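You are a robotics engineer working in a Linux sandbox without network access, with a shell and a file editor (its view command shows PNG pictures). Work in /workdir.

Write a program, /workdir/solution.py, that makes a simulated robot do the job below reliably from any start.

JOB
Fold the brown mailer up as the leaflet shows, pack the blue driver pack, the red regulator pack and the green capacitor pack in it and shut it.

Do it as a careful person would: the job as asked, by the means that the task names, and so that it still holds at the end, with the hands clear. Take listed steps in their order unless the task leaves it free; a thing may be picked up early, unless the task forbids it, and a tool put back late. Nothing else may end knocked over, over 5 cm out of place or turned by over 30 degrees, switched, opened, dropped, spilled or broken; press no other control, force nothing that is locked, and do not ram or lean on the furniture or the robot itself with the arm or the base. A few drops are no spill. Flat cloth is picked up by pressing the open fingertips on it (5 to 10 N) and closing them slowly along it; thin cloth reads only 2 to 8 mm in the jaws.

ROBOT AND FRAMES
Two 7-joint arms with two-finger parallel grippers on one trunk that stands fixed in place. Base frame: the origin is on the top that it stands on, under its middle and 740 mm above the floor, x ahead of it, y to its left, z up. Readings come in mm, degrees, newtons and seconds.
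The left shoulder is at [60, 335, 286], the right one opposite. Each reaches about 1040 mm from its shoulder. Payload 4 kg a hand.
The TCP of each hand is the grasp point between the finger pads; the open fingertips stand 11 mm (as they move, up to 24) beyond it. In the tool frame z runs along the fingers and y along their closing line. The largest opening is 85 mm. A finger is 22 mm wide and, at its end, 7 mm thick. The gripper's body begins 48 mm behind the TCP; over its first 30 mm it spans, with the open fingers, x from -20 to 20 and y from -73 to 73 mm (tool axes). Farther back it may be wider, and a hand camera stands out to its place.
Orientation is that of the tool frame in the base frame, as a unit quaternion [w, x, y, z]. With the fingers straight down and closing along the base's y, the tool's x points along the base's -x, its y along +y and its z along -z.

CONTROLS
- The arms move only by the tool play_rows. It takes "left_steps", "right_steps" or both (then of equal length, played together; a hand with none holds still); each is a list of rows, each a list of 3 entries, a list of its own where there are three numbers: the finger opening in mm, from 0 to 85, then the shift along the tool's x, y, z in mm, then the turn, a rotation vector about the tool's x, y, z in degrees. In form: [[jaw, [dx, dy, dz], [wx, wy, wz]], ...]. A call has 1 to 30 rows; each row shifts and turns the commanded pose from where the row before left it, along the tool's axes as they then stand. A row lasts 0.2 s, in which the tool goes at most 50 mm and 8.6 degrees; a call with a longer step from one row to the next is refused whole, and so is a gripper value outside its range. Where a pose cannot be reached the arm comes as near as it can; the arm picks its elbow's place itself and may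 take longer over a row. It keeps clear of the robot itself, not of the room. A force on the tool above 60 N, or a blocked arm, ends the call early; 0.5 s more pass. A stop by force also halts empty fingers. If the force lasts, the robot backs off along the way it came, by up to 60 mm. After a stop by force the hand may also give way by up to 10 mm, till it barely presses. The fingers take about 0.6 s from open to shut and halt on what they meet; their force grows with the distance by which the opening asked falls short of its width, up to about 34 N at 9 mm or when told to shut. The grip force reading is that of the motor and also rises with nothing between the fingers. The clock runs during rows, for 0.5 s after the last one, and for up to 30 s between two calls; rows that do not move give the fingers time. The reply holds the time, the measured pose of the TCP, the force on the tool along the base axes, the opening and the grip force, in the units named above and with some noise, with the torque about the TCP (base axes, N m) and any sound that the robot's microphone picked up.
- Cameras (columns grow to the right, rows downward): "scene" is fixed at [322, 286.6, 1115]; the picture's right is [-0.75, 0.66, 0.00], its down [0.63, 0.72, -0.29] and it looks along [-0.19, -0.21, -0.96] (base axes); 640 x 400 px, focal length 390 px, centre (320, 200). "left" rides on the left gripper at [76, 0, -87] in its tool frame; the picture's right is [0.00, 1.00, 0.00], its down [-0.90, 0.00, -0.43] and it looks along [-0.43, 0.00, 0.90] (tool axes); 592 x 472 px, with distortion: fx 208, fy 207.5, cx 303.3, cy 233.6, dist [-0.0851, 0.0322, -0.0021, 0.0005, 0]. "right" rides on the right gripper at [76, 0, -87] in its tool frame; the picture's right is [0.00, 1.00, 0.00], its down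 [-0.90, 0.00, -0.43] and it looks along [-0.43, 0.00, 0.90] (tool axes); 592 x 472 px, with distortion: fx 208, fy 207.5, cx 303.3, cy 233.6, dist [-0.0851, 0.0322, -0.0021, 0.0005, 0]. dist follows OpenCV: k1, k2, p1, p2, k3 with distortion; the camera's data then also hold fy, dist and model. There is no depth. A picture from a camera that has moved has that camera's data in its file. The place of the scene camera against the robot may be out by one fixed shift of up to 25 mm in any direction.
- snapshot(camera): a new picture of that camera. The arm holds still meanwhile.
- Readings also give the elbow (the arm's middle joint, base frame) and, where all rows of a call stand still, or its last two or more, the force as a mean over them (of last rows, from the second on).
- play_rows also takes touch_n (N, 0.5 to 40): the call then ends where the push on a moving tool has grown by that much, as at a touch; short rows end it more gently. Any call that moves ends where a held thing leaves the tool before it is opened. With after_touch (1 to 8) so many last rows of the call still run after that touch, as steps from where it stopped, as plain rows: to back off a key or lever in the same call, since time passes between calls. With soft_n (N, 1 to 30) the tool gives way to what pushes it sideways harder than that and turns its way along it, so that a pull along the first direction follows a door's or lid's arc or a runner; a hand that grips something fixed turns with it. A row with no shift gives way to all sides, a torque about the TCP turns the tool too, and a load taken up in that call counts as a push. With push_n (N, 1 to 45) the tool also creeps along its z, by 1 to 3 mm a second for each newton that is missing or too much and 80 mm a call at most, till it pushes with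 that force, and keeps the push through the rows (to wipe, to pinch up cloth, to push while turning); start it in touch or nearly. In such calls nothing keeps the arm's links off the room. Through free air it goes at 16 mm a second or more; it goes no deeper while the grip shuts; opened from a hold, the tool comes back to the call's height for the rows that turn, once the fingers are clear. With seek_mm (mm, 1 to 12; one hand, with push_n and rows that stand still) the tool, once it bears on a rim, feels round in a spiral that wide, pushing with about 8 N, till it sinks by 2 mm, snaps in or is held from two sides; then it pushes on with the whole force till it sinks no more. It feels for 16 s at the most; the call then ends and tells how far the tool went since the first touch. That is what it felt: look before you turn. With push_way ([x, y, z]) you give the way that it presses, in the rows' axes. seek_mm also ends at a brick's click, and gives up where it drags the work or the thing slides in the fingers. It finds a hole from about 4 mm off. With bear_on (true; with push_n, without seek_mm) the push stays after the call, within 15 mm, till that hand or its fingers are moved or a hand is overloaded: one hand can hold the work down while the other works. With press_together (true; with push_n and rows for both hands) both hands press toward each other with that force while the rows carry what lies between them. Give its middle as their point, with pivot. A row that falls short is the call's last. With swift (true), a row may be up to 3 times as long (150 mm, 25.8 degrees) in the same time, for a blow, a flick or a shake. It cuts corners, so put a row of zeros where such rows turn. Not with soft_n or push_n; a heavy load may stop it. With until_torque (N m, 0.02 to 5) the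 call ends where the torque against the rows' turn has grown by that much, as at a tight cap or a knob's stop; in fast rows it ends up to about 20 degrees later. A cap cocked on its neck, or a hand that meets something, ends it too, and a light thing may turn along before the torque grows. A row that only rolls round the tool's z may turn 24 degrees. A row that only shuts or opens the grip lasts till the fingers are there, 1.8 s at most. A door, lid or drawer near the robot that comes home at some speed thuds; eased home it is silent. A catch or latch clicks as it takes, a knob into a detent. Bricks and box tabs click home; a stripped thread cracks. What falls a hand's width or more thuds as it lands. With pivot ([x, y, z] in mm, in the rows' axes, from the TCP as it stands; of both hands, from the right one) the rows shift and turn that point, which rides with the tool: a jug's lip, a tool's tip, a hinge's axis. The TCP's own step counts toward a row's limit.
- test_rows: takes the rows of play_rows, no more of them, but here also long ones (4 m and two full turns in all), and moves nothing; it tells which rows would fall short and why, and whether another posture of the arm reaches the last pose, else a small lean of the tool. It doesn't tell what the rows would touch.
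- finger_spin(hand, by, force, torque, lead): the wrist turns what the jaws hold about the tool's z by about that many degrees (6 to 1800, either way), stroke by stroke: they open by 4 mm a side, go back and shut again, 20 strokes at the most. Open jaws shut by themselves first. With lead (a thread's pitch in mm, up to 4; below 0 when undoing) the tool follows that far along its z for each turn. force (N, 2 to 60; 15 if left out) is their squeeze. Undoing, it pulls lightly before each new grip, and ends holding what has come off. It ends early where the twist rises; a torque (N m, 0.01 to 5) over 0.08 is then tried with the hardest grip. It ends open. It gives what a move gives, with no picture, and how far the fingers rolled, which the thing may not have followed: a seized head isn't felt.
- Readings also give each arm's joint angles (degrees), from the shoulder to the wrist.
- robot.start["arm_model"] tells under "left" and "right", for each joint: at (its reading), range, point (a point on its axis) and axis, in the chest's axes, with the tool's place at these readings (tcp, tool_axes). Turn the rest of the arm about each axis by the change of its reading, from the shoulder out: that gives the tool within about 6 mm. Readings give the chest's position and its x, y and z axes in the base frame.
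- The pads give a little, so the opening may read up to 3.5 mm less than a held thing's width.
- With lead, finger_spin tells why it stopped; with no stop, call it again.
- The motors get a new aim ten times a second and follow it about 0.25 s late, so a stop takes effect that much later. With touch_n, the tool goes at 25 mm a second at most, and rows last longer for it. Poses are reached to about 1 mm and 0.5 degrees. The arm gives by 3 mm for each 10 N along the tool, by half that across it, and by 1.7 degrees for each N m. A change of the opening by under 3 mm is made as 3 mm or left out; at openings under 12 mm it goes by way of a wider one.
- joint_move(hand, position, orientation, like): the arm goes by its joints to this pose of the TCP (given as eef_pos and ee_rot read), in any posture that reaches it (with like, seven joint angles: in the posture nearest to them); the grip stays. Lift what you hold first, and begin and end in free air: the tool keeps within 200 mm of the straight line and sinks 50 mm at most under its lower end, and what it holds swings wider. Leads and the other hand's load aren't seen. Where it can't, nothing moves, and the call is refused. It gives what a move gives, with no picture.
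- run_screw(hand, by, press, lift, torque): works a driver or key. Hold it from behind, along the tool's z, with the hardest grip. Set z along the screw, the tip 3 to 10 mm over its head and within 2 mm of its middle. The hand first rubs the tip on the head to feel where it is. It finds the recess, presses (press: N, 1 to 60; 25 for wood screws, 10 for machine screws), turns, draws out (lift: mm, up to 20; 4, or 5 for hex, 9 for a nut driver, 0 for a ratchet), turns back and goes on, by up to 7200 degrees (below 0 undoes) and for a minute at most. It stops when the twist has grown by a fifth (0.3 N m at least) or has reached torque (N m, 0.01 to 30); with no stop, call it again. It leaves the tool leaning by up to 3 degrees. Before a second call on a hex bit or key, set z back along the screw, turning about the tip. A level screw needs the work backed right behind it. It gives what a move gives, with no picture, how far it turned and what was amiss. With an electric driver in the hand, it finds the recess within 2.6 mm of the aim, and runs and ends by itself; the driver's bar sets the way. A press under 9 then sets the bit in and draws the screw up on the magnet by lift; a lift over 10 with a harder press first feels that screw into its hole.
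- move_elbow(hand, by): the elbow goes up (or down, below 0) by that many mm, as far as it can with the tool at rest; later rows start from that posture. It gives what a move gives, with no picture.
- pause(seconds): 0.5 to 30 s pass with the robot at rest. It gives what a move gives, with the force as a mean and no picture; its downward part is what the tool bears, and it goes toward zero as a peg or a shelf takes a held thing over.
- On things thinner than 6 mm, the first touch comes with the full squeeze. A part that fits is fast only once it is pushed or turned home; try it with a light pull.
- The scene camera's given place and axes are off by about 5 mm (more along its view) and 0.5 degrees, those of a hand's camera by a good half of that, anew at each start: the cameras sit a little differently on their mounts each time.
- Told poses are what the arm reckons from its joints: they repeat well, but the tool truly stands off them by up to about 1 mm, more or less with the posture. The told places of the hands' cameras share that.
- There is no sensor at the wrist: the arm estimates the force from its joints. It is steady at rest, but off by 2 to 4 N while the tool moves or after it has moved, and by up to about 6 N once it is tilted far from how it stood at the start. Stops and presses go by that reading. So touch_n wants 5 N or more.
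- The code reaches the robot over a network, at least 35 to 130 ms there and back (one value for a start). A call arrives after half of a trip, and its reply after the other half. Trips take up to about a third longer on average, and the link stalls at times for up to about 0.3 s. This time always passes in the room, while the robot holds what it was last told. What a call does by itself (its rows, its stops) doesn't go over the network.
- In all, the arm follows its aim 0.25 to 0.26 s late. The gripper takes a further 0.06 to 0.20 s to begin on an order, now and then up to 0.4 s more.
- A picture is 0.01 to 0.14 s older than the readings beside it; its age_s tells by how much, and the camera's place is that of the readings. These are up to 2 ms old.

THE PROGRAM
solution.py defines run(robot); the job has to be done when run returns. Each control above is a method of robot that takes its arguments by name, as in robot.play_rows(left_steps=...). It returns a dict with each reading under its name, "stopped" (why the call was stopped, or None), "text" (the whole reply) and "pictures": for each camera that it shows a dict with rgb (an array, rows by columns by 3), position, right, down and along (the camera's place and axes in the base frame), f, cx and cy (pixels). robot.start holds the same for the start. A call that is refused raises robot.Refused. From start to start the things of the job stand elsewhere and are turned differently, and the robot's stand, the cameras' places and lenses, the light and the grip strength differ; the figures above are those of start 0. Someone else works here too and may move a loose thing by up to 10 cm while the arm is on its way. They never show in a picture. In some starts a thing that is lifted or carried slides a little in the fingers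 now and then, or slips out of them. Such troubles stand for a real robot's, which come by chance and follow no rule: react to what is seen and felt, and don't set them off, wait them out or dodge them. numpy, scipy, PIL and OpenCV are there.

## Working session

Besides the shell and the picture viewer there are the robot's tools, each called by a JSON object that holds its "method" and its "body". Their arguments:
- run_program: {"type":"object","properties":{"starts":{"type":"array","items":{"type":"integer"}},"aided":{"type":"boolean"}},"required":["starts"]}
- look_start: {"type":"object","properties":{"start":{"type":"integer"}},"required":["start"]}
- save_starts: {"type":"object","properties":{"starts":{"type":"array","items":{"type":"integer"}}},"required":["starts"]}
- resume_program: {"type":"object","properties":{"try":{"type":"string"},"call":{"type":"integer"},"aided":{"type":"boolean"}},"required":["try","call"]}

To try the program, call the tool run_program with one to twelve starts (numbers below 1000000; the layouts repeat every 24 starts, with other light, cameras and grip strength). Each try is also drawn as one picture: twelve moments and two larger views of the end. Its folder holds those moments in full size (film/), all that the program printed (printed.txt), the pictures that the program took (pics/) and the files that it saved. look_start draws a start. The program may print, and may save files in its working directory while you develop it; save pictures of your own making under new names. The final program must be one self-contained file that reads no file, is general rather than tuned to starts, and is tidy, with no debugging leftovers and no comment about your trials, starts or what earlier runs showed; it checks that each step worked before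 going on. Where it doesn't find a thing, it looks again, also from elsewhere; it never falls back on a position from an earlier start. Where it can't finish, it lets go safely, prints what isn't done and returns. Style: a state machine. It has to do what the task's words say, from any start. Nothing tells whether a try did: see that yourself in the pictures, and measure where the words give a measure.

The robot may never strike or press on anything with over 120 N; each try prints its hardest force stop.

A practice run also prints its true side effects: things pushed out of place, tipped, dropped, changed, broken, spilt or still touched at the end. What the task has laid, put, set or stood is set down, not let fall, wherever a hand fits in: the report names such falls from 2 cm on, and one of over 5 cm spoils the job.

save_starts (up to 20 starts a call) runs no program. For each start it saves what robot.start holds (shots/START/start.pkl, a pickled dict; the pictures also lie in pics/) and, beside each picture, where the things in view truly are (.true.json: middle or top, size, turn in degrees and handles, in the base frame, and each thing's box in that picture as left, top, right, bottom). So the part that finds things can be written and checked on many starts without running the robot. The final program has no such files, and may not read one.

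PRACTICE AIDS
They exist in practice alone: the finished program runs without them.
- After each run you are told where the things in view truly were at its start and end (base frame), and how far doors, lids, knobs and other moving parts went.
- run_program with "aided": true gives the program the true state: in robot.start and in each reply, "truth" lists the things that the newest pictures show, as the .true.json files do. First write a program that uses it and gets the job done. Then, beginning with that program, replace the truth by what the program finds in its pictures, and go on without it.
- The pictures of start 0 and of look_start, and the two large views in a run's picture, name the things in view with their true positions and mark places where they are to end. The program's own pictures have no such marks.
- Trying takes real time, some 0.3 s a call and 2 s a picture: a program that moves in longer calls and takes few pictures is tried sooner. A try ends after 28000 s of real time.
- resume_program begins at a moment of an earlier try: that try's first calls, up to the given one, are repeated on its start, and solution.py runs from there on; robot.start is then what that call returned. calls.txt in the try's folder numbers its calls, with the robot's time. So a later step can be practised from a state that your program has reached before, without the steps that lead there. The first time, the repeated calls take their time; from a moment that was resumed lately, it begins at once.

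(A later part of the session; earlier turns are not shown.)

```bash
cd /workdir; cat dev/f_ops.py
```

```text
# ---------------------------------------------------------------- hand paths, in the mailer's frame

CLEAR_HEIGHT = 330.0
SQUARE = 88.5
FRONT_CREASE, BACK_CREASE = vec(0, -HALF_WIDTH, CARD / 2), vec(0, HALF_WIDTH, CARD / 2)


class Way:
    """One way to do a step: the stages of the working hand's path, the other hand's holds and the angles that
    these set, the points that need the table under them, and the take of a pack that needs room."""

    def __init__(self, stages, holds=(), held=(), feet=(), take=None):
        self.stages, self.holds, self.held, self.feet, self.take = stages, holds, dict(held), feet, take
        self.work = [pose for stage in stages for pose in stage]


def way_up(pose):
    """Straight up till the hand is over the mailer, then on to the clear height, turning upright."""
    righted = Rotation.align_vectors([-EZ], [pose.axes[:, 2]])[0].as_matrix() @ pose.axes
    return [pose.raised(200), Pose(pose.raised(CLEAR_HEIGHT).at, righted, pose.jaw)]


def from_above(path):
    return [*way_up(path[0])[::-1], *path, *way_up(path[-1])]


def corner_at(point, axes, corner=(0, 0), jaw=0.0, rows=1):
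    """The pose that puts a point of the fingertips (x and y in the tool's frame) at `point`."""
    return Pose(np.asarray(point, float) - axes @ vec(*corner, tip_reach(jaw)), axes, jaw, rows)


class Crease:
    """A crease lying on the table, with the fingertip poses for raising the panel beyond it."""

    def __init__(self, point, out):
        self.point, self.out = vec(*point, 0), vec(*out, 0)

    def tip(self, far, high, tilt, rows=1):
        """Shut fingers leaning outward, their leading edge so far out from the crease and so high."""
        axes = lean(self.out, tilt) @ upright(self.out)
        return corner_at(self.point + far * self.out + high * EZ, axes, (-FINGER_HALF_WIDTH, 0), rows=rows)

    def behind(self, radius, angle, tilt, rows=1):
        """The leading edge on the outer face of the panel when that stands at `angle`."""
        return self.tip(radius * cos(angle) + CARD / 2 * sin(angle),
                        CARD / 2 + radius * sin(angle) - CARD / 2 * cos(angle), tilt, rows)


def press(point, axes, depth, pull):
    """Comes down on the card with shut fingers, bears on it, and pulls against the push that it is to take."""
    path = [tip_at(point + lift * EZ, axes, toward=(-EZ,), rows=rows) for lift, rows in ((80, 1), (7, 1), (-depth, 3))]
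    return [*path, path[-1].moved(pull, rows=3)]


def pinch(shut, jaw):
    return [shut.back(75, jaw), shut.moved(jaw=jaw), shut.moved(rows=4)]


def front_pinches(height, jaw):
    """The ways to take the standing front wall by its faces, each under (x, camera side, lean)."""
    choices = [(s * x, s * camera, s * tilt) for s in (1, -1)
               for x, camera, tilt in ((45, -1, 20), (45, 1, 20), (25, 1, 0), (25, -1, 30))]
    return {(x, camera, tilt): pinch(corner_at((x, -HALF_WIDTH, height), lean(EX, tilt) @ upright(camera * EX))
                                     .swung(EX, FRONT_CREASE, 90 - SQUARE), jaw)
            for x, camera, tilt in choices}


DEEP_PINCHES, SHALLOW_PINCHES = front_pinches(14, 45), front_pinches(52, 32)


def cages():
    """Pairs of paths that each slide a fingertip into a nook of the flat blank, so that the two carry it;
    the firmest come first."""
    nooks = {"wing": ((172, 138), (124, 132)), "flap": ((125, 275), (95, 246.5)), "ear": ((188, -94), (162, -68.5))}

    def slide(name, side, camera, tilt):
        start, end = (vec(side * x, y, 0) for x, y in nooks[name])
        return [tip_at(point + z * EZ, lean(-side * EX, tilt) @ upright(camera * EX), toward=(-EZ,), rows=rows)
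                for point, z, rows in ((start, 70, 1), (start, 7, 1), (start, -2, 2), (end, -2, 6))]

    slides = {key: slide(*key) for key in product(nooks, (1, -1), (1, -1), (0, 12))}
    pairs = [(a, b) for a in slides for b in slides if a[1] != b[1] and "wing" in (a[0], b[0]) and 0 in (a[3], b[3])]
    return [(slides[a], slides[b]) for a, b in sorted(pairs, key=lambda pair: (pair[0][0] != pair[1][0], pair[0][3] + pair[1][3]))]


CAGES = cages()


def pushing(angles, name, x, y, axes, top=None, rows=1):
    """Shut fingers against the outer face of a panel, the middle of their tips level with the panel's
    point (x, y). `top` is the y of a free edge that the fingers cross."""
    frame, shift = panel_frames(angles)[name]
    corners = tip_corners(axes, 0.0) @ frame
    middle = corners.mean(0)
    corners = corners - middle
    if top is not None:
        shaft = -axes[:, 2] @ frame
        corners = np.vstack([corners, corners + np.outer((top - y - corners[:, 1]) / shaft[1], shaft)])
    return Pose(frame @ (vec(x, y, -corners[:, 2].max()) - middle) + shift, axes, 0.0, rows)


def front_wall_ways(angles, floor):
    """Lifts the wall's edge by friction, gets under it, and folds it so far over that it springs back upright."""
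    ways = []
    for s in (1, -1):
        crease = Crease((-25 * s, -HALF_WIDTH), (0, -1))
        lift = [crease.tip(74, 25, 0), crease.tip(74, 8, 0), crease.tip(74, floor, 0, 2), crease.tip(74, floor, 0),
                crease.tip(58, floor, 0, 3), crease.tip(58, floor, 0, 4),
                *[crease.behind(58, a, 0) for a in (5, 12, 20, 28, 36, 45)], crease.behind(58, 45, 0, 12),
                crease.behind(80, 45, 0)]
        fold = [crease.tip(85, 20, 25), crease.tip(80, 9, 25), crease.tip(62, 9, 25)]
        fold += [crease.behind(52, a, tilt) for a, tilt in ((20, 25), (30, 30), (45, 35), (60, 35), (75, 35), (90, 35),
                                                            (105, 35), (120, 32), (135, 28), (147, 24), (159, 22))]
        leave = [fold[-1].kept(7.5), *[crease.behind(52, a, 30) for a in (135, 120, 105, 90, 70)], crease.tip(45, 70, 30)]
        stages = [(lift if angles["front"] < 15 else []) + fold + leave]
        for toward, tilt, camera in ((45, 15, 0), (45, 15, 90), (45, 15, 180), (0, 25, 0), (0, 25, 90), (0, 13, 90)):
            axes = lean(vec(s * cos(toward), sin(toward), 0), tilt) @ upright((s * cos(camera), sin(camera)))
            ways.append(Way(stages, [press(vec(20 * s, 44, CARD), axes, 14, -8 * EY)], feet=[(20 * s, 42), (0, -30)]))
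    return ways


def tipped(pose, side, degrees):
    """The pose of a hand that holds the mailer once that is tipped up at one side."""
    return pose.swung(EY, vec(-side * HALF_LENGTH, 0, 0), -degrees * side)


def back_wall_ways():
    """Tips the blank sideways to get under the flap, raises lid and wall together, then comes in
    low behind the wall and folds that over."""
    ways = []
    hold = press(vec(0, -10, CARD), lean(-EY, 17) @ upright(-EY), 11, 3 * EY)
    for side in (1, -1):
        crease = Crease((42 * side, HALF_WIDTH), (0, 1))
        under = [crease.tip(265, 50, 38), crease.tip(265, 15, 38), crease.tip(228, 15, 38)]
        fold = [crease.behind(*step) for step in ((224, 5, 38), (220, 15, 38), (218, 30, 40), (216, 45, 45), (216, 60, 45),
                                                  (216, 75, 45), (216, 90, 45), (216, 102, 45), (216, 102, 45, 12),
                                                  (216, 80, 50), (216, 60, 55), (200, 35, 55))]
        low = [crease.behind(*step) for step in ((55, 55, 55), (55, 70, 55), (52, 85, 50), (52, 100, 45), (52, 115, 40),
                                                 (52, 128, 35), (52, 138, 30))]
        fold += [crease.tip(90, 48, 55), *low, low[-1].kept(7.5), *low[-2::-1], crease.tip(90, 40, 55), crease.tip(190, 60, 55)]
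        for (x, _, _), grip in DEEP_PINCHES.items():
            if x * side > 0:
                ways.append(Way([under, fold], [grip, [tipped(grip[-1], side, 12)], hold], feet=[(0, -50), (0, 30)]))
    return ways


def ear_path(angles, wall, side):
    """Swings an ear round its crease from behind, far enough for it to spring back square."""
    if wall == "back":
        steps = ((0, 36, 40, 5), (30, 32, 40, 8), (60, 28, 38, 10), (90, 22, 35, 12), (120, 20, 30, 14),
                 (140, 20, 27, 15), (157, 20, 25, 15))
    else:
        steps = [(a, 38, 15, ahead) for a, ahead in ((-35, 5), (0, 5), (30, 3), (60, 0), (90, 0), (120, 0), (140, 0), (155, 0))]
    way, out, name = (1 if wall == "back" else -1), side * EX, (wall + " ear", side)
    sweep = [pushing({**angles, name: angle}, name, side * (EAR_CREASE + 38), way * (HALF_WIDTH + high),
                     lean(out, tilt) @ lean(-EY, ahead) @ upright(out), top=way * (HALF_WIDTH + 62))
             for angle, high, tilt, ahead in steps]
    first, last = sweep[0].moved((0, 14 * way, 0)), sweep[-4].moved(15 * out)
    return [first.back(70), first, *sweep, sweep[-1].kept(4.5), *sweep[-2:-5:-1], last, last.back(70)]


def ear_ways(angles, side, walls):
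    angles = {**angles, "front": SQUARE}
    stages = [ear_path(angles, wall, side) for wall in walls]
    return [Way([[path[0].moved((0, 0, 50)), *path] for path in stages], [grip])
            for (x, _, tilt), grip in DEEP_PINCHES.items() if x * side < 0 and tilt != 0]


def roll_pose(side, x, z, tilt, jaw, back=True, rows=1):
    """The tip of the finger nearer the middle at (x, z), by its back or by its pad."""
    axes = lean(side * EX, tilt) @ upright(-EY)
    inner = -np.sign(side * axes[0, 1])
    return corner_at((side * x, -8, z), axes, (0, inner * (jaw / 2 + FINGER_THICKNESS * back)), jaw, rows)


def roll_stages(angles, side):
    """Gets under the inner wall, carries it up and over, pinches it against the outer wall, and presses
    the tabs home. A side that is partly rolled already is taken up from where it stands."""
    under = [roll_pose(side, x, z, 40, 0) for x, z in ((265, 60), (262, 10), (222, 10))]
    up = [roll_pose(side, 98 + r * cos(a), 1.5 + r * sin(a), tilt, jaw) for a, r, tilt, jaw in
          ((12, 122, 40, 0), (25, 120, 40, 0), (40, 119, 40, 0), (55, 118, 38, 30), (70, 117, 34, 60),
           (85, 116, 30, 60), (100, 114, 28, 60))]
    over = [roll_pose(side, 93 - 50 * sin(a), 68 + 50 * cos(a), tilt, jaw, rows=2) for a, tilt, jaw in
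            ((40, 28, 60), (60, 28, 60), (80, 25, 58), (100, 20, 52))]
    down = [roll_pose(side, x, z, tilt, jaw, False, 3) for x, z, tilt, jaw in
            ((52, 45, 14, 50), (51, 31, 8, 51), (60, 18, 3, 41), (72, 11, 0, 28), (82, 10, 0, 18))]
    shut = corner_at((side * 94.5, -8, 10), upright(-EY), rows=5)
    seat = [shut.moved(jaw=15, rows=3), shut, shut.moved(jaw=6, rows=6), shut.moved((0, 0, -8), 6, 4),
            shut.moved((0, 0, -8), 6, 3), shut.moved((0, 0, -6), 15, 4)]
    home = [shut.moved(jaw=26, rows=2), shut.moved((0, 0, 74), 26)]
    home += [shut.moved((0, 14, z - 10), rows=rows) for z, rows in ((84, 4), (74, 1), (62, 4), (62, 4), (84, 2))]
    if angles["inner", side] == 90:
        return [[roll_pose(side, 58, z, 3, 52, False) for z in (120, 45)], down[2:], seat, home]
    if angles["outer", side] > 25:
        beside = [over[1].moved((side * x, 0, z), rows=rows) for x, z, rows in ((80, 70, 1), (80, -8, 1), (35, -8, 4))]
        return [beside[:2], beside[2:] + over[1:] + down, seat, home]
    return [under, up + over + down, seat, home]


def side_ways(angles, side):
    """The first side is rolled with the back wall held square by its far ear, the second by the front wall."""
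    stages, feet = roll_stages(angles, side), [(85 * side, 0), (-85 * side, 10)]
    if angles["inner", -side] == 90:
        return [Way(stages, [grip, [tipped(grip[-1], side, 8)]], feet=feet)
                for (x, _, tilt), grip in DEEP_PINCHES.items() if x * side < 0 and tilt != 0]
    ways = []
    for ahead in (20, 30):
        shut = corner_at((-side * EAR_CREASE, 28, 30), lean(-EY, ahead) @ upright(-EY))
        rise = [shut.swung(EX, BACK_CREASE, a - 90, 2) for a in np.linspace(angles["back"], SQUARE + 2, 5)]
        ways.append(Way(stages, [pinch(rise[0], 40) + rise[1:], [tipped(rise[-1], side, 8)]], {"back": 90.0}, feet))
    return ways


class Grasp:
    """A way to hold a pack across its width or by its ends, in the pack's frame. The hand leans along the pads
    (tilt) and a little across them (cant); where it comes in askew, the shutting fingers turn the pack straight."""

    def __init__(self, name, camera, tilt, by_ends=False, cant=0, skew=0):
        self.name, self.width = name, PACKS[name][0 if by_ends else 1]
        self.awkwardness = abs(tilt) + abs(cant) + abs(skew)
        axes = turn(EZ, 90 * by_ends) @ lean(EY, cant) @ lean(EX, tilt) @ upright(camera * EX)
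        self.shut = tip_at(vec(0, 0, 3 if cant else 8), axes, self.width, toward=(-EZ,)).moved(jaw=0, rows=4)
        wide = min(85, self.width + 30 + abs(skew))
        self.take = Place(0, 0, skew).poses([self.shut.moved((0, 0, 70), wide), self.shut.moved(jaw=wide), self.shut])

    def put(self, place, height):
        """Down from above and away again, with the pack's underside coming to rest at `height`."""
        down = place.poses([self.shut.moved((0, 0, height))])[0]
        return [down.moved((0, 0, 100 - height)), down, down.moved(jaw=self.width + 10, rows=4),
                down.moved((0, 0, 100 - height), self.width + 10)]


def grasps(name, tilts, **how):
    return [Grasp(name, camera, tilt, **how) for tilt in tilts for camera in (1, -1)]


def grasp_kinds(name):
    """All grasps of a pack in groups, the surest first."""
    yield grasps(name, ALL_TILTS)
    if PACKS[name][0] < 80:
        yield grasps(name, ALL_TILTS, by_ends=True)
    yield [grasp for cant in (14, -14) for grasp in grasps(name, ALL_TILTS, cant=cant)]
    for tilts, skews in ((PACKING_TILTS, (20, -20)), (PACKING_TILTS, (38, -38)), (STEEP_TILTS, (20, -20, 38, -38))):
        yield [grasp for skew in skews for grasp in grasps(name, tilts, skew=skew)]


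def tipping_paths(height):
    """Ways to take a standing pack by its top, turn it, and lean it over till it topples, in its own frame."""
    paths = []
    for spin, way, camera, tilt in product((0, 45, -45, 90, -90), (1, -1), (1, -1), (0, 25, -25)):
        shut = tip_at(vec(0, 0, height - 15), lean(EX, tilt) @ upright(camera * EX), 22, toward=(-EZ,)).moved(jaw=0, rows=4)
        over = [shut.swung(EX, vec(0, 11 * way, 0), -way * angle, 3) for angle in np.linspace(0, bearing(22, height) + 11, 4)]
        opened = over[-1].moved(jaw=33, rows=4)
        paths.append([shut.moved((0, 0, 70), 70), shut.moved(jaw=70), shut,
                      *Place(0, 0, spin).poses([*over, opened, opened.back(60, rows=8)])])
    return paths


PACKING_TILTS, STEEP_TILTS = (0, 20, -20, 33, -33), (45, -45, 55, -55)
ALL_TILTS = (*PACKING_TILTS, 10, -10, *STEEP_TILTS)
BERTHS = {"red": (-33, 7, 90, CARD), "green": (28, 7, 90, CARD), "blue": (0, -8, 0, CARD + 22)}


def packing_ways(take):
    """Red and green lie across the box and blue along it on top of them; the hand keeps off the lid."""
    x, y, yaw, height = BERTHS[take.grasp.name]
    ways = []
    for berth in (Place(x, y, yaw), Place(x, y, yaw + 180)):
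        path = take.grasp.put(berth, height)
        camera, _, fingers = path[0].axes.T
        if fingers[1] > -0.01 and (camera[1] < 0.1 or fingers[1] > 0.3):
            ways.append(Way([path], feet=[(x, y)], take=take))
    return ways


def with_panel(angles, name, path):
    """Poses given on the flat blank, carried along with one of its panels."""
    axes, shift = panel_frames(angles)[name]
    return [Pose(axes @ pose.at + shift, axes @ pose.axes, pose.jaw, pose.rows) for pose in path]


def edgewise(side, slope, camera):
    """Tool axes for straddling the flat blank from one side of its far end."""
    z, x = vec(-side * cos(slope), -sin(slope), 0), camera * vec(-side * sin(slope), cos(slope), 0)
    return np.column_stack([x, np.cross(z, x), z])


def far_pinches(side):
    return [grip for (x, _, tilt), grip in SHALLOW_PINCHES.items() if x * side < 0 and tilt != 0]


def flap_ways(angles):
    """Takes the tuck flap by a corner and turns it round its crease."""
    ways = []
    for side, slope, camera in product((1, -1), (20, 45), (1, -1)):
        shut = corner_at((58 * side, 275, CARD / 2), edgewise(side, slope, camera))
        take = with_panel(angles, "flap", pinch(shut, 45))
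        over, back = ([with_panel({**angles, "flap": a}, "flap", [shut])[0] for a in np.linspace(start, end, count)[1:]]
                      for start, end, count in ((angles["flap"], 116, 13), (116, 70, 6)))
        opened = back[-1].moved(jaw=35, rows=4)
        stages = [take, [*over, over[-1].kept(5), *back, opened, opened.back(75)]]
        ways += [Way(stages, [grip]) for grip in far_pinches(side)]
    return ways


def wing_ways(angles, side, fold):
    """One finger swings the wing round its crease, and squeezes it toward the other, which is behind the lid."""
    ways = []
    for slope, camera in product((30, 45), (1, -1)):
        axes = edgewise(side, slope, camera)

        def at(angle, jaw=None, rows=1, radius=44):
            out, normal = vec(side * cos(angle), 0, sin(angle)), vec(-side * sin(angle), 0, cos(angle))
            point = vec(side * WING_CREASE, 180, CARD / 2) + radius * out - CARD / 2 * normal
            jaw = point[2] if jaw is None else jaw
            edge = np.sign(axes[2, 1]) * (jaw / 2 + FINGER_THICKNESS * (angle < 90))
            return corner_at(point, axes, (camera * FINGER_HALF_WIDTH, edge), jaw, rows)

        sweep = [at(a, 66, 2, radius) for a, radius in ((-20, 52), (0, 50), (20, 53), (40, 55), (60, 55), (80, 52), (100, 48))]
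        sweep += [at(115, 52, 2, 46), at(130, 40, 2)]
        squeeze = [at(fold - 8, rows=2), at(fold, rows=2), at(fold, rows=33)]
        leave = [at(130, 40, 2), at(115, 50, 2), at(100, 60, 2), at(75, 60, 2)]
        path = with_panel(angles, "lid", [sweep[0].back(60), *sweep, *squeeze, *leave, leave[-1].back(60)])
        ways += [Way([path], [grip]) for grip in far_pinches(side)]
    return ways


def lid_pose(angles, camera, lid, tilt, jaw, short=44, rows=1):
    """One fingertip on the lid, so far short of the flap's crease, and the other ahead of it."""
    axes = lean(EY, tilt) @ upright(camera * EX)
    point = on_panel({**angles, "lid": lid}, "lid", 0, 241 - short, 0)
    return corner_at(point, axes, (0, np.sign(axes[1, 1]) * jaw / 2), jaw, rows)


def wedge_pose(angles, camera, lid, flap):
    """One fingertip on the lid and one on the flap, which sets both their angles."""
    angles = {**angles, "lid": lid, "flap": flap}
    chord = on_panel(angles, "flap", 0, 241 + 36, 0) - on_panel(angles, "lid", 0, 241 - 44, 0)
    return lid_pose(angles, camera, lid, np.degrees(np.arctan2(chord[2], -chord[1])), np.linalg.norm(chord), rows=3)


def lid_ways(angles):
    """Brings the lid down with the flap held in behind the front wall, while the other hand bears on a side wall."""
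    ways = []
    for side in (1, -1):
        camera = -side
        push = [lid_pose(angles, camera, lid, 27, 85, 17) for lid in np.linspace(min(angles["lid"] - 6, 20), 36, 5)]
        push.append(lid_pose(angles, camera, 36, 27, 85, rows=2))
        tuck = [wedge_pose(angles, camera, lid, flap) for lid, flap in
                ((37, 68), (41, 84), (45, 99), (49, 112), (53, 124), (59, 126), (65, 126))]
        shut = [lid_pose(angles, camera, lid, tilt, tuck[-1].jaw, rows=3) for lid, tilt in ((72, -14), (78, -7), (84, -2), (90, 0))]
        stages = [[push[0].back(60), *push], tuck, shut]
        for tilt in (24, 28):
            axes = lean(side * EX, tilt) @ upright(side * EX)
            hold = [corner_at((side * 99.5, -8, 70 + lift), axes, (-2, 0), 66, rows) for lift, rows in ((60, 1), (7, 1), (-12, 3))]
            ways.append(Way(stages, [hold], feet=[(side * 80, -8)]))
    return ways
```

```bash
cd /workdir; cat dev/g_plan.py; cat dev/run.py; cat dev/go.sh dev/sum.sh dev/lg.sh dev/build.py
```

```text
# ---------------------------------------------------------------- choosing where and how to do a step

REGRIP_COST, PACK_COST = 300.0, 600.0
LEAST_SLACK, EASY_SLACK = 6.0, 18.0
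SITE_STEP, SITE_TURN = 20.0, 7.5
UPPER_BALLS = 11


class Room:
    """What is known of the table: where it bears, how high things stand on it, and how far ahead the hands may go."""

    CELL, CORNER, SHAPE = 5.0, vec(-300, -1100), (220, 440)
    LEVEL, CLUTTER_HEIGHT, BEHIND = 15, 300, -200.0

    def __init__(self, top, heights, far):
        self.support = self.CELL * (ndimage.distance_transform_edt(top) - ndimage.distance_transform_edt(~top))
        free = heights <= np.arange(0, 1.5 * self.CLUTTER_HEIGHT, self.LEVEL)[:, None, None]
        self.clear = np.int16(ndimage.distance_transform_edt(free, (self.LEVEL, self.CELL, self.CELL)))
        self.far, self.ends = float(far), (self.cells()[top, 1].min(), self.cells()[top, 1].max())

    @classmethod
    def mapped(cls, views, figures):
        """The table as the views show it. Whatever is not table, floor, robot or one of the figures is clutter,
        which reaches up to where some view sees the table past it."""
        cells = cls.cells()
        table, floor = (mean_seen(seen_as(kind, views, cells), 0) for kind in ("table", "floor"))
        bare = ndimage.binary_opening(table > 0.3, iterations=4)
        top = cv2.fillConvexPoly(np.zeros(cls.SHAPE, np.uint8), cv2.convexHull(np.argwhere(bare)[:, ::-1]), 1) > 0
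        spared = post_gap(cells) < 40
        for figure in figures:
            spared |= cKDTree(figure.points[:, :2]).query(cells[..., :2])[0] < (65 if figure.body is MAILER else 25)
        clutter = ndimage.binary_opening(~spared & ~(np.where(top, table, floor) > 0.3), np.ones((13, 13)))
        heights, rim = np.zeros(cls.SHAPE), clutter & ndimage.binary_dilation(bare, iterations=30)
        for z in range(0, cls.CLUTTER_HEIGHT, cls.LEVEL):
            solid = clutter.copy()
            solid[rim] = z == 0 or ~(seen_as("table", views, cells[rim] + z * EZ) > 0.8).any(0)
            heights[ndimage.binary_closing(solid, iterations=2) & clutter] = z + cls.LEVEL
        edge = cells[top, 0].max()
        walled = clutter[np.abs(cells[..., 0] - edge - 100) < cls.CELL].mean() > 0.7
        return cls(top, heights, edge if walled else edge + 330)

    @classmethod
    def cells(cls):
        return np.dstack([cls.CORNER + cls.CELL * np.stack(np.indices(cls.SHAPE), -1), np.zeros(cls.SHAPE)])

    @classmethod
    def index(cls, points):
        i, j = (np.clip((points[..., k] - float(cls.CORNER[k])) / cls.CELL + 0.5, 0, cls.SHAPE[k] - 1).astype(np.int32)
                for k in (0, 1))
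        return i * cls.SHAPE[1] + j

    def inside(self, points):
        """How far inside the table's edge these points are."""
        return self.support.take(self.index(points))

    def clutter_gap(self, points, radii=0.0):
        level = np.clip(points[..., 2] / self.LEVEL - 0.5, 0, len(self.clear) - 1).astype(np.int32)
        ends = np.minimum(self.far - points[..., 0], points[..., 0] - self.BEHIND)
        return np.minimum(self.clear.take(self.index(points) + level * self.support.size), ends) - radii


def spots(centre, reach, step):
    """Points on the table's level, so far apart and within `reach` of the centre."""
    stride = round(step / Room.CELL)
    cells = Room.cells()[::stride, ::stride].reshape(-1, 3)
    return cells[(np.linalg.norm(cells - centre, axis=1) < reach) & (np.abs(cells[:, 0] - 250) < 400)]


def post_gap(points, radii=0.0, own=None):
    """Distance to the robot's mast and to the columns of its arms; the points' own arm counts up to its shoulder."""
    x, y, z = np.moveaxis(points, -1, 0)
    apart = np.hypot(x, y) - 25 - np.float32(25) * (z - radii < 120)
    for hand in HANDS:
        column = np.hypot(x - 60, y - 330 * SIDE[hand]) - 52
        apart = np.minimum(apart, np.maximum(column, z - 345) if hand == own else column)
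    return apart - radii


def pack_gap(name, place, points, radii=0.0):
    outside = np.maximum(np.abs(place.from_base(points) - PACKS[name][2] / 2 * EZ) - PACKS[name] / 2, 0)
    return np.sqrt(dot(outside, outside)) - radii


class Sites:
    """Many places of the mailer at once, as rows of x, y and turn."""

    def __init__(self, rows):
        self.rows = np.atleast_2d(np.asarray(rows, float))
        self.origins = np.float32(self.rows * (1, 1, 0))
        c, s = cos(self.rows[:, 2]), sin(self.rows[:, 2])
        self.axes = np.float32([[c, -s, 0 * c], [s, c, 0 * c], [0 * c, 0 * c, 0 * c + 1]]).transpose(2, 0, 1)

    def points(self, points):
        return np.float32(points) @ self.axes.transpose(0, 2, 1) + self.origins[:, None]


class Reach:
    """One hand's path at each of some sites: its slack, the joint angles, and the room that the arm takes."""

    def __init__(self, arm, room, path, sites):
        at, axes = sampled(path)
        at, axes = sites.points(at), sites.axes[:, None] @ np.float32(axes)
        self.slack, self.joints, elbow, wrist = arm.follow(at, axes)
        self.lowest = int(at[0, :, 2].argmin())
        for pose in arm.refused:
            self.slack[(np.linalg.norm(at[:, self.lowest] - pose.at, axis=1) < 45)
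                       & ((axes[:, self.lowest] * pose.axes).sum((1, 2)) > 1 + 2 * cos(12))] = -1
        rows = np.flatnonzero(self.slack >= LEAST_SLACK)
        balls = arm.balls(at[rows], axes[rows], elbow[rows], wrist[rows])
        free = np.minimum(room.clutter_gap(balls, ARM_BALLS).min((1, 2)),
                          post_gap(balls[:, :, 4:], ARM_BALLS[4:], arm.hand).min((1, 2)))
        self.slack[rows] = np.minimum(self.slack[rows], free / 2)
        self.balls = np.zeros((len(at), *balls.shape[1:]), np.float32)
        self.balls[rows] = balls

    def gap_to(self, other, rows):
        """Between either arm and all of the other, which is at its lowest; the ways themselves keep
        the two grippers apart."""
        mine, theirs = self.balls[rows], other.balls[rows, other.lowest][:, None]
        upper, lower = slice(UPPER_BALLS), slice(UPPER_BALLS, None)
        return np.minimum(gap(mine[..., upper, :], ARM_BALLS[upper], theirs, ARM_BALLS),
                          gap(mine[..., lower, :], ARM_BALLS[lower], theirs[..., upper, :], ARM_BALLS[upper])).min(1)


class Take:
    """A grasp of a loose pack by one hand, with a map of the distance to the room that the hand needs for it."""

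    def __init__(self, grasp, hand, reach):
        self.grasp, self.hand = grasp, hand
        self.cost = 3 * grasp.awkwardness + 25 * max(EASY_SLACK - reach.slack[0], 0)
        self.balls = reach.balls[0, reach.lowest]

    def room_left(self, points):
        """Least distance from the hand, on its way straight down, to each set of the mailer's points."""
        balls = np.column_stack([self.balls, np.sqrt(55 ** 2 - ARM_BALLS ** 2)])
        swept = np.vstack([balls + vec(0, 0, rise, 0) for rise in np.arange(0, points[..., 2].max() + 15, 15)])
        apart, _ = cKDTree(swept).query(np.concatenate([points, 0 * points[..., :1]], -1), distance_upper_bound=80)
        return apart.min(-1) - 55


class Plan:
    """The way, the hand that does the work, the drags (grip, places) before it, and the packs in the way."""

    def __init__(self, way, worker, drags, blocking):
        self.way, self.worker, self.drags, self.blocking = way, worker, drags, blocking


class Planner:
    def __init__(self, arms, room, place, angles, packs):
        self.arms, self.room, self.place, self.angles = arms, room, place, angles
        self.here = Sites([place.x, place.y, place.yaw])
        cells = Room.cells()
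        self.posts = post_gap(cells)
        self.packs = {name: pack_gap(name, at, cells) for name, at in packs.items()}
        self.points = footprint([angles])
        margins, apart = self.margins(self.here, self.points)
        self.allowed = np.minimum(margins - 3, 0)
        self.nearest = {name: min(18, apart[name][0] - 3) for name in apart}

    def overhang(self, sites):
        """By how much a corner of the mailer's bottom juts further over the table's edge than is comfortable."""
        corners = sites.points([(x, y, 0) for x in (-HALF_LENGTH, HALF_LENGTH) for y in (-HALF_WIDTH, HALF_WIDTH)])
        return np.maximum(-20 - self.room.inside(corners).min(1), 0)

    def margins(self, sites, points):
        """How well the mailer lies on the table and clears what stands there, and its distance to each pack."""
        placed = sites.points(points)
        cells = Room.index(placed)
        return (np.column_stack([30 - self.overhang(sites), self.room.inside(sites.points([(0, 0, 0), BACK_CREASE])) - 30,
                                 np.minimum(self.room.clear.take(cells), self.room.far - placed[..., 0]).min(1) - 15,
                                 self.posts.take(cells[:, points[:, 2] > 6]).min(1, initial=99) - 10]),
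                {name: apart.take(cells[:, points[:, 2] < 35]).min(1) for name, apart in self.packs.items()})

    def choices(self, sites, ways, points):
        """For each way and working hand: the cost of doing it at each site, and the packs that it would touch."""
        margins, apart = self.margins(sites, points)
        stands = np.flatnonzero((margins >= self.allowed).all(1))
        if len(stands) == 0:
            return
        count, sites, reaches = len(margins), Sites(sites.rows[stands]), {}

        def reach(hand, path):
            key = (hand, id(path[0]), len(path))
            if key not in reaches:
                reaches[key] = Reach(self.arms[hand], self.room, from_above(path), sites)
            return reaches[key]

        for way, worker in [(way, worker) for way in ways for worker in ([way.take.hand] if way.take else HANDS)]:
            work = reach(worker, way.work)
            borne = self.room.inside(sites.points([(x, y, 0) for x, y in [(0, 0), *way.feet]])).min(1) > 20
            slack = np.where(borne, work.slack, -1)
            rows = np.flatnonzero(slack >= LEAST_SLACK)
            if way.take and len(rows):
                rows = rows[way.take.room_left(sites.points(points[points[:, 2] > 8])[rows]) > 13]
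            for hold in way.holds:
                if len(rows):
                    held = reach(OTHER[worker], hold)
                    rows = rows[held.slack[rows] >= LEAST_SLACK]
                    slack[rows] = np.minimum.reduce([slack[rows], held.slack[rows], work.gap_to(held, rows) / 2])
                    rows = rows[slack[rows] >= LEAST_SLACK]
            if len(rows):
                balls, radii = work.balls[rows, :, 8:], ARM_BALLS[8:]
                cells, over = Room.index(balls), np.maximum(balls[..., 2] - 22, 0)
                hits = {name: apart[name] < self.nearest[name] for name in self.packs}
                for name, field in self.packs.items():
                    hits[name][stands[rows]] |= (np.hypot(field.take(cells), over) - radii).min((1, 2)) < 8
                cost = np.full(count, np.inf)
                strain = np.maximum(EASY_SLACK - slack[rows], 0) + self.overhang(sites)[rows]
                cost[stands[rows]] = (way.take.cost if way.take else 0) + 25 * strain
                yield way, worker, cost + PACK_COST * sum(hits.values()), hits

    def grid(self):
        """The sites that the mailer could be slid to, with their numbers on a lattice through its place."""
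        x, y = (start + SITE_STEP * np.arange(np.floor((min(low, start) - start) / SITE_STEP),
                                              np.ceil((max(high, start) - start) / SITE_STEP) + 1)
                for start, low, high in ((self.place.x, 130, 450), (self.place.y, -300, 300)))
        rows = np.stack(np.meshgrid(x, y, self.place.yaw + np.arange(0, 360, SITE_TURN), indexing="ij"), -1)
        near = self.room.inside(rows) > min(25, self.room.inside(self.place.origin) - 1)
        margins, apart = self.margins(Sites(rows[near]), self.points)
        near[near] = stands = (margins >= self.allowed).all(1)
        numbers = np.full(near.shape, -1)
        numbers[near] = np.arange(near.sum())
        return Sites(rows[near]), numbers, {name: apart[name][stands] < self.nearest[name] for name in apart}

    def gripping(self, grip, sites):
        """The slack of a grip at each site, and the angles of the joints from the elbow on."""
        reaches = [Reach(self.arms[hand], self.room, [way_up(path[0])[-1], path[-1]], sites) for hand, path in grip.items()]
        slack = np.min([reach.slack for reach in reaches], 0)
        if len(reaches) == 2:
            rows = np.flatnonzero(slack >= LEAST_SLACK)
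            slack[rows] = np.minimum(slack[rows], reaches[0].gap_to(reaches[1], rows) / 2)
        return slack, np.hstack([reach.joints[:, -1, 3:] for reach in reaches])

    def grips(self, packed):
        """The ways to hold the mailer for sliding it."""
        if self.angles["lid"] > 15:
            return []
        if self.angles["front"] < 60:
            cages = [dict(zip(HANDS, cage)) for cage in CAGES]
            return [cage for cage in cages if self.gripping(cage, self.here)[0][0] >= LEAST_SLACK][:10]
        return [{hand: path} for path in (SHALLOW_PINCHES if packed else DEEP_PINCHES).values() for hand in HANDS]

    def routes(self, sites, numbers, touched, grips):
        """Least cost of getting to each site with each grip (the last layer: with none), and the way back."""
        count, start = len(sites.rows), int(np.abs(sites.rows - self.here.rows).sum(1).argmin())
        pairs = np.vstack([np.column_stack([a.ravel(), b.ravel()]) for a, b in
                           ((numbers[:-1], numbers[1:]), (numbers[:, :-1], numbers[:, 1:]), (numbers, np.roll(numbers, 1, 2)))])
        pairs = pairs[(pairs >= 0).all(1)]
        pairs = np.vstack([pairs, pairs[:, ::-1]])
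        hits, overhang = sum(touched.values()) + np.zeros(count), self.overhang(sites)
        weights = SITE_STEP + 2 * overhang[pairs[:, 1]] + PACK_COST * np.maximum(hits[pairs[:, 1]] - hits[pairs[:, 0]], 0)
        free, edges, usable = len(grips) * count, [], []
        for layer, grip in enumerate(grips):
            slack, joints = self.gripping(grip, sites)
            able = slack >= LEAST_SLACK
            kept = able[pairs].all(1) & (np.abs(joints[pairs[:, 0]] - joints[pairs[:, 1]]).max(1) < 40)
            strain = np.maximum(EASY_SLACK - slack[pairs[kept, 1]], 0)
            nodes = np.flatnonzero(able)
            edges += [np.column_stack([pairs[kept] + layer * count, weights[kept] + strain]),
                      np.column_stack([nodes + free, nodes + layer * count, REGRIP_COST + 10 * overhang[nodes]]),
                      np.column_stack([nodes + layer * count, nodes + free, np.ones(len(nodes))])]
            usable.append(able)
        edges = np.vstack(edges)
        graph = sparse.csr_matrix((edges[:, 2], edges[:, :2].T.astype(int)), shape=(free + count,) * 2)
        cost, before = dijkstra(graph, indices=start + free, return_predecessors=True)
        return cost.reshape(-1, count), before, usable

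    def plan(self, ways, shapes, grips):
        """The cheapest way to do a step, here or wherever the mailer can be slid to."""
        points = footprint([{**self.angles, **shape} for shape in shapes])

        def layer_of(way, worker):
            grip = {OTHER[worker]: way.holds[0]} if way.holds else None
            return next((i for i, g in enumerate(grips) if same_grip(g, grip)), len(grips))

        best = (np.inf, None)
        for way, worker, cost, hits in self.choices(self.here, ways, points):
            if cost[0] < best[0]:
                best = (cost[0], Plan(way, worker, [], [n for n in hits if hits[n][0]]))
        if best[0] < 200 or not grips:
            return best[1]
        sites, numbers, touched = self.grid()
        reached, before, usable = self.routes(sites, numbers, touched, grips)
        order = np.argsort(reached[-1])
        order = order[np.isfinite(reached[-1][order])]
        best = (np.inf,)
        for batch in np.array_split(order, len(order) // 800 + 1):
            if len(batch) == 0 or reached[-1][batch[0]] > best[0]:
                break
            for way, worker, cost, hits in self.choices(Sites(sites.rows[batch]), ways, points):
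                layer = layer_of(way, worker)
                total = cost + reached[layer][batch] + REGRIP_COST * bool(way.holds and layer == len(grips))
                i = int(total.argmin())
                if total[i] < best[0]:
                    best = (total[i], way, worker, layer * len(sites.rows) + batch[i], [n for n in hits if hits[n][i]])
        if best[0] == np.inf:
            return None
        _, way, worker, node, blocking = best
        trail = []
        while node >= 0:
            trail.insert(0, divmod(node, len(sites.rows)))
            node = before[node]
        blocking = [name for name, hit in touched.items() if any(hit[site] for _, site in trail)] + blocking
        clear = ~np.any([self.overhang(sites) > 0, *touched.values()], 0)
        drags = []
        for layer, run in groupby(trail, key=lambda step: step[0]):
            rows = sites.rows[[site for _, site in run]]
            if len(rows) > 1:
                drags.append((grips[layer], straightened(rows, sites.rows[usable[layer] & clear])))
        return Plan(way, worker, drags, blocking)


def footprint(shapes):
    """The points that the mailer takes up in all these shapes, thinned out."""
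    points = np.vstack([mailer_points(shape) for shape in shapes])
    cells = np.column_stack([np.rint(points[:, :2] / 8), np.digitize(points[:, 2], (6, 35))])
    return points[np.unique(cells, axis=0, return_index=True)[1]]


def same_grip(a, b):
    return bool(a and b) and a.keys() == b.keys() and all(a[hand] is b[hand] for hand in a)


def lattice(rows, start):
    steps = np.rint((rows - start) / vec(SITE_STEP, SITE_STEP, SITE_TURN)).astype(int)
    return {(i, j, k % round(360 / SITE_TURN)) for i, j, k in steps}


def straightened(rows, allowed):
    """A lattice route cut short wherever a straight slide stays on allowed sites, as closely spaced places."""
    rows = np.column_stack([rows[:, :2], np.unwrap(rows[:, 2], period=360)])
    allowed, places, i = lattice(allowed, rows[0]), [], 0
    while i < len(rows) - 1:
        j = next(j for j in range(len(rows) - 1, i, -1)
                 if j == i + 1 or lattice(np.linspace(rows[i], rows[j], 3 * (j - i)), rows[0]) <= allowed)
        length = np.linalg.norm(rows[j, :2] - rows[i, :2]) / 16 + abs(rows[j, 2] - rows[i, 2]) / 6
        places += [Place(*row) for row in np.linspace(rows[i], rows[j], int(length) + 2)[1:]]
        i = j
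    return places
# dev wrapper: logging, truth eyes, pickled states (dev only)
import sys,os,glob,pickle,time,re,traceback,types; sys.path.insert(0,'/workdir/dev')
import numpy as np, build, rooms
S=build.load(); sys.modules['S']=S
np.set_printoptions(precision=0,suppress=True,linewidth=200)
LOG=None
def log(*a):
    global LOG
    if LOG is None: LOG=open('log.txt','w')
    print(*a,file=LOG); LOG.flush()
TN={'front wall':'front','back wall':'back','lid':'lid','tuck flap':'flap'}
for w,s in(('left',-1),('right',1)):
    for a,b in(('front ear','front ear'),('back ear','back ear'),('outer wall','outer'),('wall top','top'),('inner wall','inner'),('lid wing','wing')): TN[w+' '+a]=(b,s)
def short(k): return {'front':'F','back':'B','lid':'L','flap':'T'}[k] if isinstance(k,str) else ''.join(w[0] for w in k[0].split())+'+-'[k[1]<0]
PN={'red':'red regulator pack','green':'green capacitor pack','blue':'blue driver pack'}
class Spy:
    def __init__(s,robot):
        s.r=robot; s.tag=None; s.start=robot.start; s.Refused=robot.Refused; s.truth={}; s.fresh=set(); s.t=robot.start['t']; s.job=None; s.last={}; s.verbose=0; s.n=0; s.rep=robot.start; s.note(robot.start)
    def note(s,rep):
        s.fresh=set(); s.t=rep.get('t',s.t); s.rep={**s.rep,**rep}
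        for t in rep.get('truth',[]) or []:
            if isinstance(t,dict): s.truth[t['name']]=t; s.fresh.add(t['name'])
        for l in rep.get('text','').split('\n'):
            if any(w in l for w in('sound','heard','short','click')): log('   >>%.0f'%s.t,l[:160])
        if rep.get('stopped'): log('   stopped %.0f:'%s.t,rep['stopped'][:150])
    def box(s): t=s.truth['brown mailer']; return S.Place(t['centre'][0],t['centre'][1],t['yaw'])
    def pack(s,n): t=s.truth[PN[n]]; return S.Place(t['centre'][0],t['centre'][1],t['yaw'])
    def angles(s,fresh=False): return {v:s.truth['brown mailer '+k]['now'] for k,v in TN.items() if 'brown mailer '+k in (s.fresh if fresh else s.truth)}
    def st(s,tag,hands=True):
        if 'brown mailer' not in s.truth: log('%5.1f %s'%(s.t,tag)); return
        m=s.truth['brown mailer']; f=s.job.place if s.job and s.job.place else s.box(); R=s.rep
        hs=' '.join('%s%s F%s g%.0f'%(h[0].upper(),f.from_base(R[h+'_eef_pos']),np.array(R[h+'_wrist_force'])@f.axes,R[h+'_grip_width']) for h in S.HANDS if R[h+'_eef_pos'][2]<300) if hands else ''
        hs=re.sub(r'\s+',' ',hs.replace('.','')).replace('[ ','[')
        A=s.angles(); ch={k:v for k,v in A.items() if abs(v-getattr(s,'last',{}).get(k,0))>0.6 or not hands and abs(v)>0.6}; s.last={**getattr(s,'last',{}),**ch}
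        log('%5.1f %s'%(s.t,tag),hs,'|%s%d,%d,%d y%d t%d|'%('' if 'brown mailer' in s.fresh else '?',*m['centre'],m['yaw'],m['tilt']),' '.join('%s=%.0f'%(short(k),v) for k,v in ch.items()),*['tab%s'%np.array2string(S.on_panel(A,('inner',d),d*240,30)[::2],precision=1) for d in(1,-1) if A.get(('inner',d),0)>70 and any(k[1]==d and k[0] in('outer','top','inner') for k in ch)])
    def __getattr__(s,name):
        fn=getattr(s.__dict__['r'],name)
        def call(**k):
            try: rep=fn(**k)
            except s.Refused as e: log('   refused',name,str(e)[:200]); raise
            if name=='test_rows':
                if 'every row' not in rep['text']: log('   test',np.array(s.rep[list(k)[0][:-6]+'_joint angles']),rep['text'][:200])
                return rep
            s.note(rep)
            if name=='snapshot':
                s.n+=1; pic=rep['pictures'][k['camera']]; j=s.job
                pickle.dump(dict(pic=pic,camera=k['camera'],truth=dict(s.truth),fresh=set(s.fresh),t=s.t,tag=s.tag,belief=j and j.place and ((j.place.x,j.place.y,j.place.yaw),dict(j.angles)),cams=j and {h:(c.mount,c.table) for h,c in j.cameras.items()},reading={a:b for a,b in s.rep.items() if a.startswith(('left','right'))}),open('pic_%06.1f_%s.pkl'%(s.t,k['camera']),'wb'))
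            elif (s.verbose or 'push_n' in k) and name!='joint_move': s.st(name[:4])
            return rep
        return call
def dplace(p,t,sym=360): return '(%+.1f %+.1f %+.1f)'%(p.x-t.x,p.y-t.y,(p.yaw-t.yaw+sym/2)%sym-sym/2)
class TruthJob(S.Job):
    # the real job, logging its beliefs against the truth
    def inspect(s):
        spy=s.hands.robot; spy.tag=('inspect',s.outcomes); hope=s.outcomes[0]; t=time.process_time(); V=super().inspect()
        if 'brown mailer' in spy.truth:
            T=spy.angles(); log('   inspect %d views %.0fs'%(len(V),time.process_time()-t),dplace(s.place,spy.box()),'sup%.2f/%d'%s.figure().support(V),' '.join('%s=%.0f%+.0f'%(short(k),T[k],s.angles[k]-T[k]) for k in T if k in hope or abs(s.angles[k]-T[k])>3),*[n+dplace(p,spy.pack(n),180) for n,p in s.loose.items() if PN[n] in spy.fresh and np.linalg.norm(p.origin-spy.pack(n).origin)>5])
        else: log('   inspect %d views'%len(V),s.place,'sup%.2f/%d'%s.figure().support(V),' '.join('%s=%.0f'%(short(k),s.angles[k]) for k in hope))
        return V
    def confirm(s,hand):
        spy=s.hands.robot; spy.tag='see'; p=s.place
        try: super().confirm(hand)
        finally:
            if 'brown mailer' in spy.truth:
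                e=np.linalg.norm(s.place.origin-spy.box().origin)
                if e>2.5 or abs(S.wrap(s.place.yaw-spy.box().yaw))>1.5 or s.place is p: log('   confirm %.0f'%spy.t,dplace(p,spy.box()),'>',dplace(s.place,spy.box()),'kept'*(s.place is p))
    def pick(s,hand,g):
        spy=s.hands.robot; spy.tag=('pack',g.name); p=s.loose[g.name]
        try: super().pick(hand,g)
        finally: log('   pick %.0f'%spy.t,g.name,hand,'awk',g.awkwardness,'w',g.width,*([dplace(p,spy.pack(g.name),180),'>',dplace(s.loose[g.name],spy.pack(g.name),180)] if PN[g.name] in spy.truth else []),'w%.1f'%s.hands.width(hand))
    def see_packed(s,name,V):
        spy=s.hands.robot; r=super().see_packed(name,V); t=spy.truth.get(PN[name])
        log('   packed',name,r,*([s.place.from_base(t['centre']),'y%.0f'%S.wrap(t['yaw']-s.place.yaw),'t',t.get('tilt')] if t else [])); return r
    def flap_is_in(s,h):
        spy=s.hands.robot; spy.tag='tuck'; r=super().flap_is_in(h); spy.st('   tuck %s'%r); return r
    def survey(s):
        spy=s.hands.robot; spy.tag='survey'; r=super().survey()
        if 'brown mailer' in spy.truth: log('   survey',dplace(s.place,spy.box()),*[n+dplace(p,spy.pack(n),180) for n,p in s.loose.items() if PN[n] in spy.truth],'far',s.room.far)
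        return r
S.print=lambda *a:(log('!!',*a),print(*a))
def _plan(s,ways,shapes=({},)):
    t=time.process_time(); p=_plan0(s,ways,shapes)
    log('   plan %.0fs:'%(time.process_time()-t),p and ('way %d by %s'%(ways.index(p.way),p.worker),[(list(g),str(pl[-1])) for g,pl in p.drags],p.blocking)); return p
_plan0=S.Bench.plan; S.Bench.plan=_plan
def save(job,state):
    d={k:v for k,v in job.__dict__.items() if k not in('hands','holding','room')}
    if job.room and not os.path.exists('room.pkl'): pickle.dump(job.room,open('room.pkl','wb'))
    key=None
    if job.holding and len(job.holding)==1:
        (h,path),=job.holding.items()
        key=next(((h,n,k) for n in('DEEP_PINCHES','SHALLOW_PINCHES') for k,v in getattr(S,n).items() if v is path),(h,None,path))
    spy=job.hands.robot
    pickle.dump((d,key,job.hands.aim,state,spy.truth,{k:v for k,v in spy.rep.items() if k not in('pictures','arm_model')}),open('state_%06.1f.pkl'%spy.t,'wb'))
def begin(robot,cls=TruthJob,resume=None):
    spy=Spy(robot); state='survey'
    if resume:
        fs=glob.glob('/workdir/runs/%s/state_*.pkl'%resume); f=min(fs,key=lambda f:abs(float(f.split('_')[-1][:-4])-spy.t)); log('resume',f,spy.t); resume=f.split('/')[-2]
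        d,key,aim,state,truth,rep=pickle.load(open(f,'rb'))
        job=cls.__new__(cls); job.__dict__.update(d); job.room=pickle.load(open('/workdir/runs/%s/room.pkl'%resume,'rb')); spy.start={**rep,**robot.start}; spy.rep=spy.start; spy.truth={**truth,**spy.truth}
        job.hands=S.Hands(spy); job.hands.aim=aim
        st=pickle.load(open('/workdir/shots/%d/start.pkl'%job.layout,'rb')); job.arms={h:S.Arm(h,st) for h in S.HANDS}
        job.packed=set(job.packed)
        job.holding=key and {key[0]:getattr(S,key[1])[key[2]] if key[1] else key[2]}
    else:
        job=cls(spy)
        e=np.array(robot.start['left_eef_pos'])
        job.layout=min(range(24),key=lambda i:np.linalg.norm(np.array(START[i])-[*e,*robot.start['right_eef_pos']]))
    spy.job=job
    return job,state,spy
def drive(job,state,until='done',verbose=(),troubles=6):
    spy=job.hands.robot; n=0; t=-9
    while state!=until and state!='done':
        n+=state=='recover'
        if n>troubles: log('too many troubles'); break
        if spy.t>t: save(job,state); spy.st('== '+state,state=='recover'); t=spy.t
        spy.verbose=state in verbose or verbose=='all'
        try: state=job.advance(state)
        except Exception: log(traceback.format_exc()); break
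    save(job,state); spy.st('== end '+state,False); log('mem %d MB cpu %.0f'%(__import__('resource').getrusage(0).ru_maxrss/1024,time.process_time())); return state
START=pickle.load(open('/workdir/dev/starts.pkl','rb'))
#!/bin/bash
# usage: go.sh 'begin args' 'drive args' [extra code]
cat > /workdir/solution.py <<F
import sys; sys.path.insert(0,'/workdir/dev')
from run import *
def run(robot):
    job,state,spy=begin(robot,$1)
    $3
    drive(job,state,$2)
F
cd /workdir && python3 -c "import solution"
#!/bin/bash
# usage: sum.sh RUN ; one-glance summary of each start's log
for d in /workdir/runs/$1_*; do echo "--- ${d##*/}"; grep -h "^ *[0-9.]* == " $d/log.txt | awk '{printf "%s ",substr($3,1,5)}'; echo; grep -h "!!\|refused\|   test\|passed its limit\|blocked\|tuck\|Error" $d/log.txt | grep -v "is folded" | sed -E 's/ [LR]\[.*\|//' | cut -c1-130
grep -h "pick" $d/log.txt | awk '{gsub(/[()]/,""); if ($9*$9+$10*$10>36 || $13*$13+$14*$14>16) print}' ; grep -h "  packed" $d/log.txt | awk '{$1="";printf "%s",$0}' | tr -d '.' ; echo; done
#!/bin/bash
# usage: lg.sh RUN_startN [from-time] ; compact log
d=$(ls -d /workdir/runs/$1*|tail -1); grep -v "stopped.*as much as was asked" $d/log.txt | awk -v t0=${2:-0} -v t1=${3:-99999} '/^ *[0-9.]+ /{t=$1+0} t>=t0 && t<=t1' | sed -E 's/ (fe|be|o)[+-]=90(\+0)?//g; s/ tab\[[^]]*\]//g; s/; the commanded pose.*//; s/ [tiw][+-]=1( |$)/ /g; s/ deg\)/)/g' | cut -c1-${W:-170}
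import glob,sys,types
def source(): return ''.join(open(f).read() for f in sorted(glob.glob('/workdir/dev/[a-z]_*.py')))
def load():
    m=types.ModuleType('S'); open('/tmp/S_built.py','w').write(source()); exec(compile(source(),'/tmp/S_built.py','exec'),m.__dict__); return m
if __name__=='__main__': open('/workdir/solution.py','w').write(source())
```

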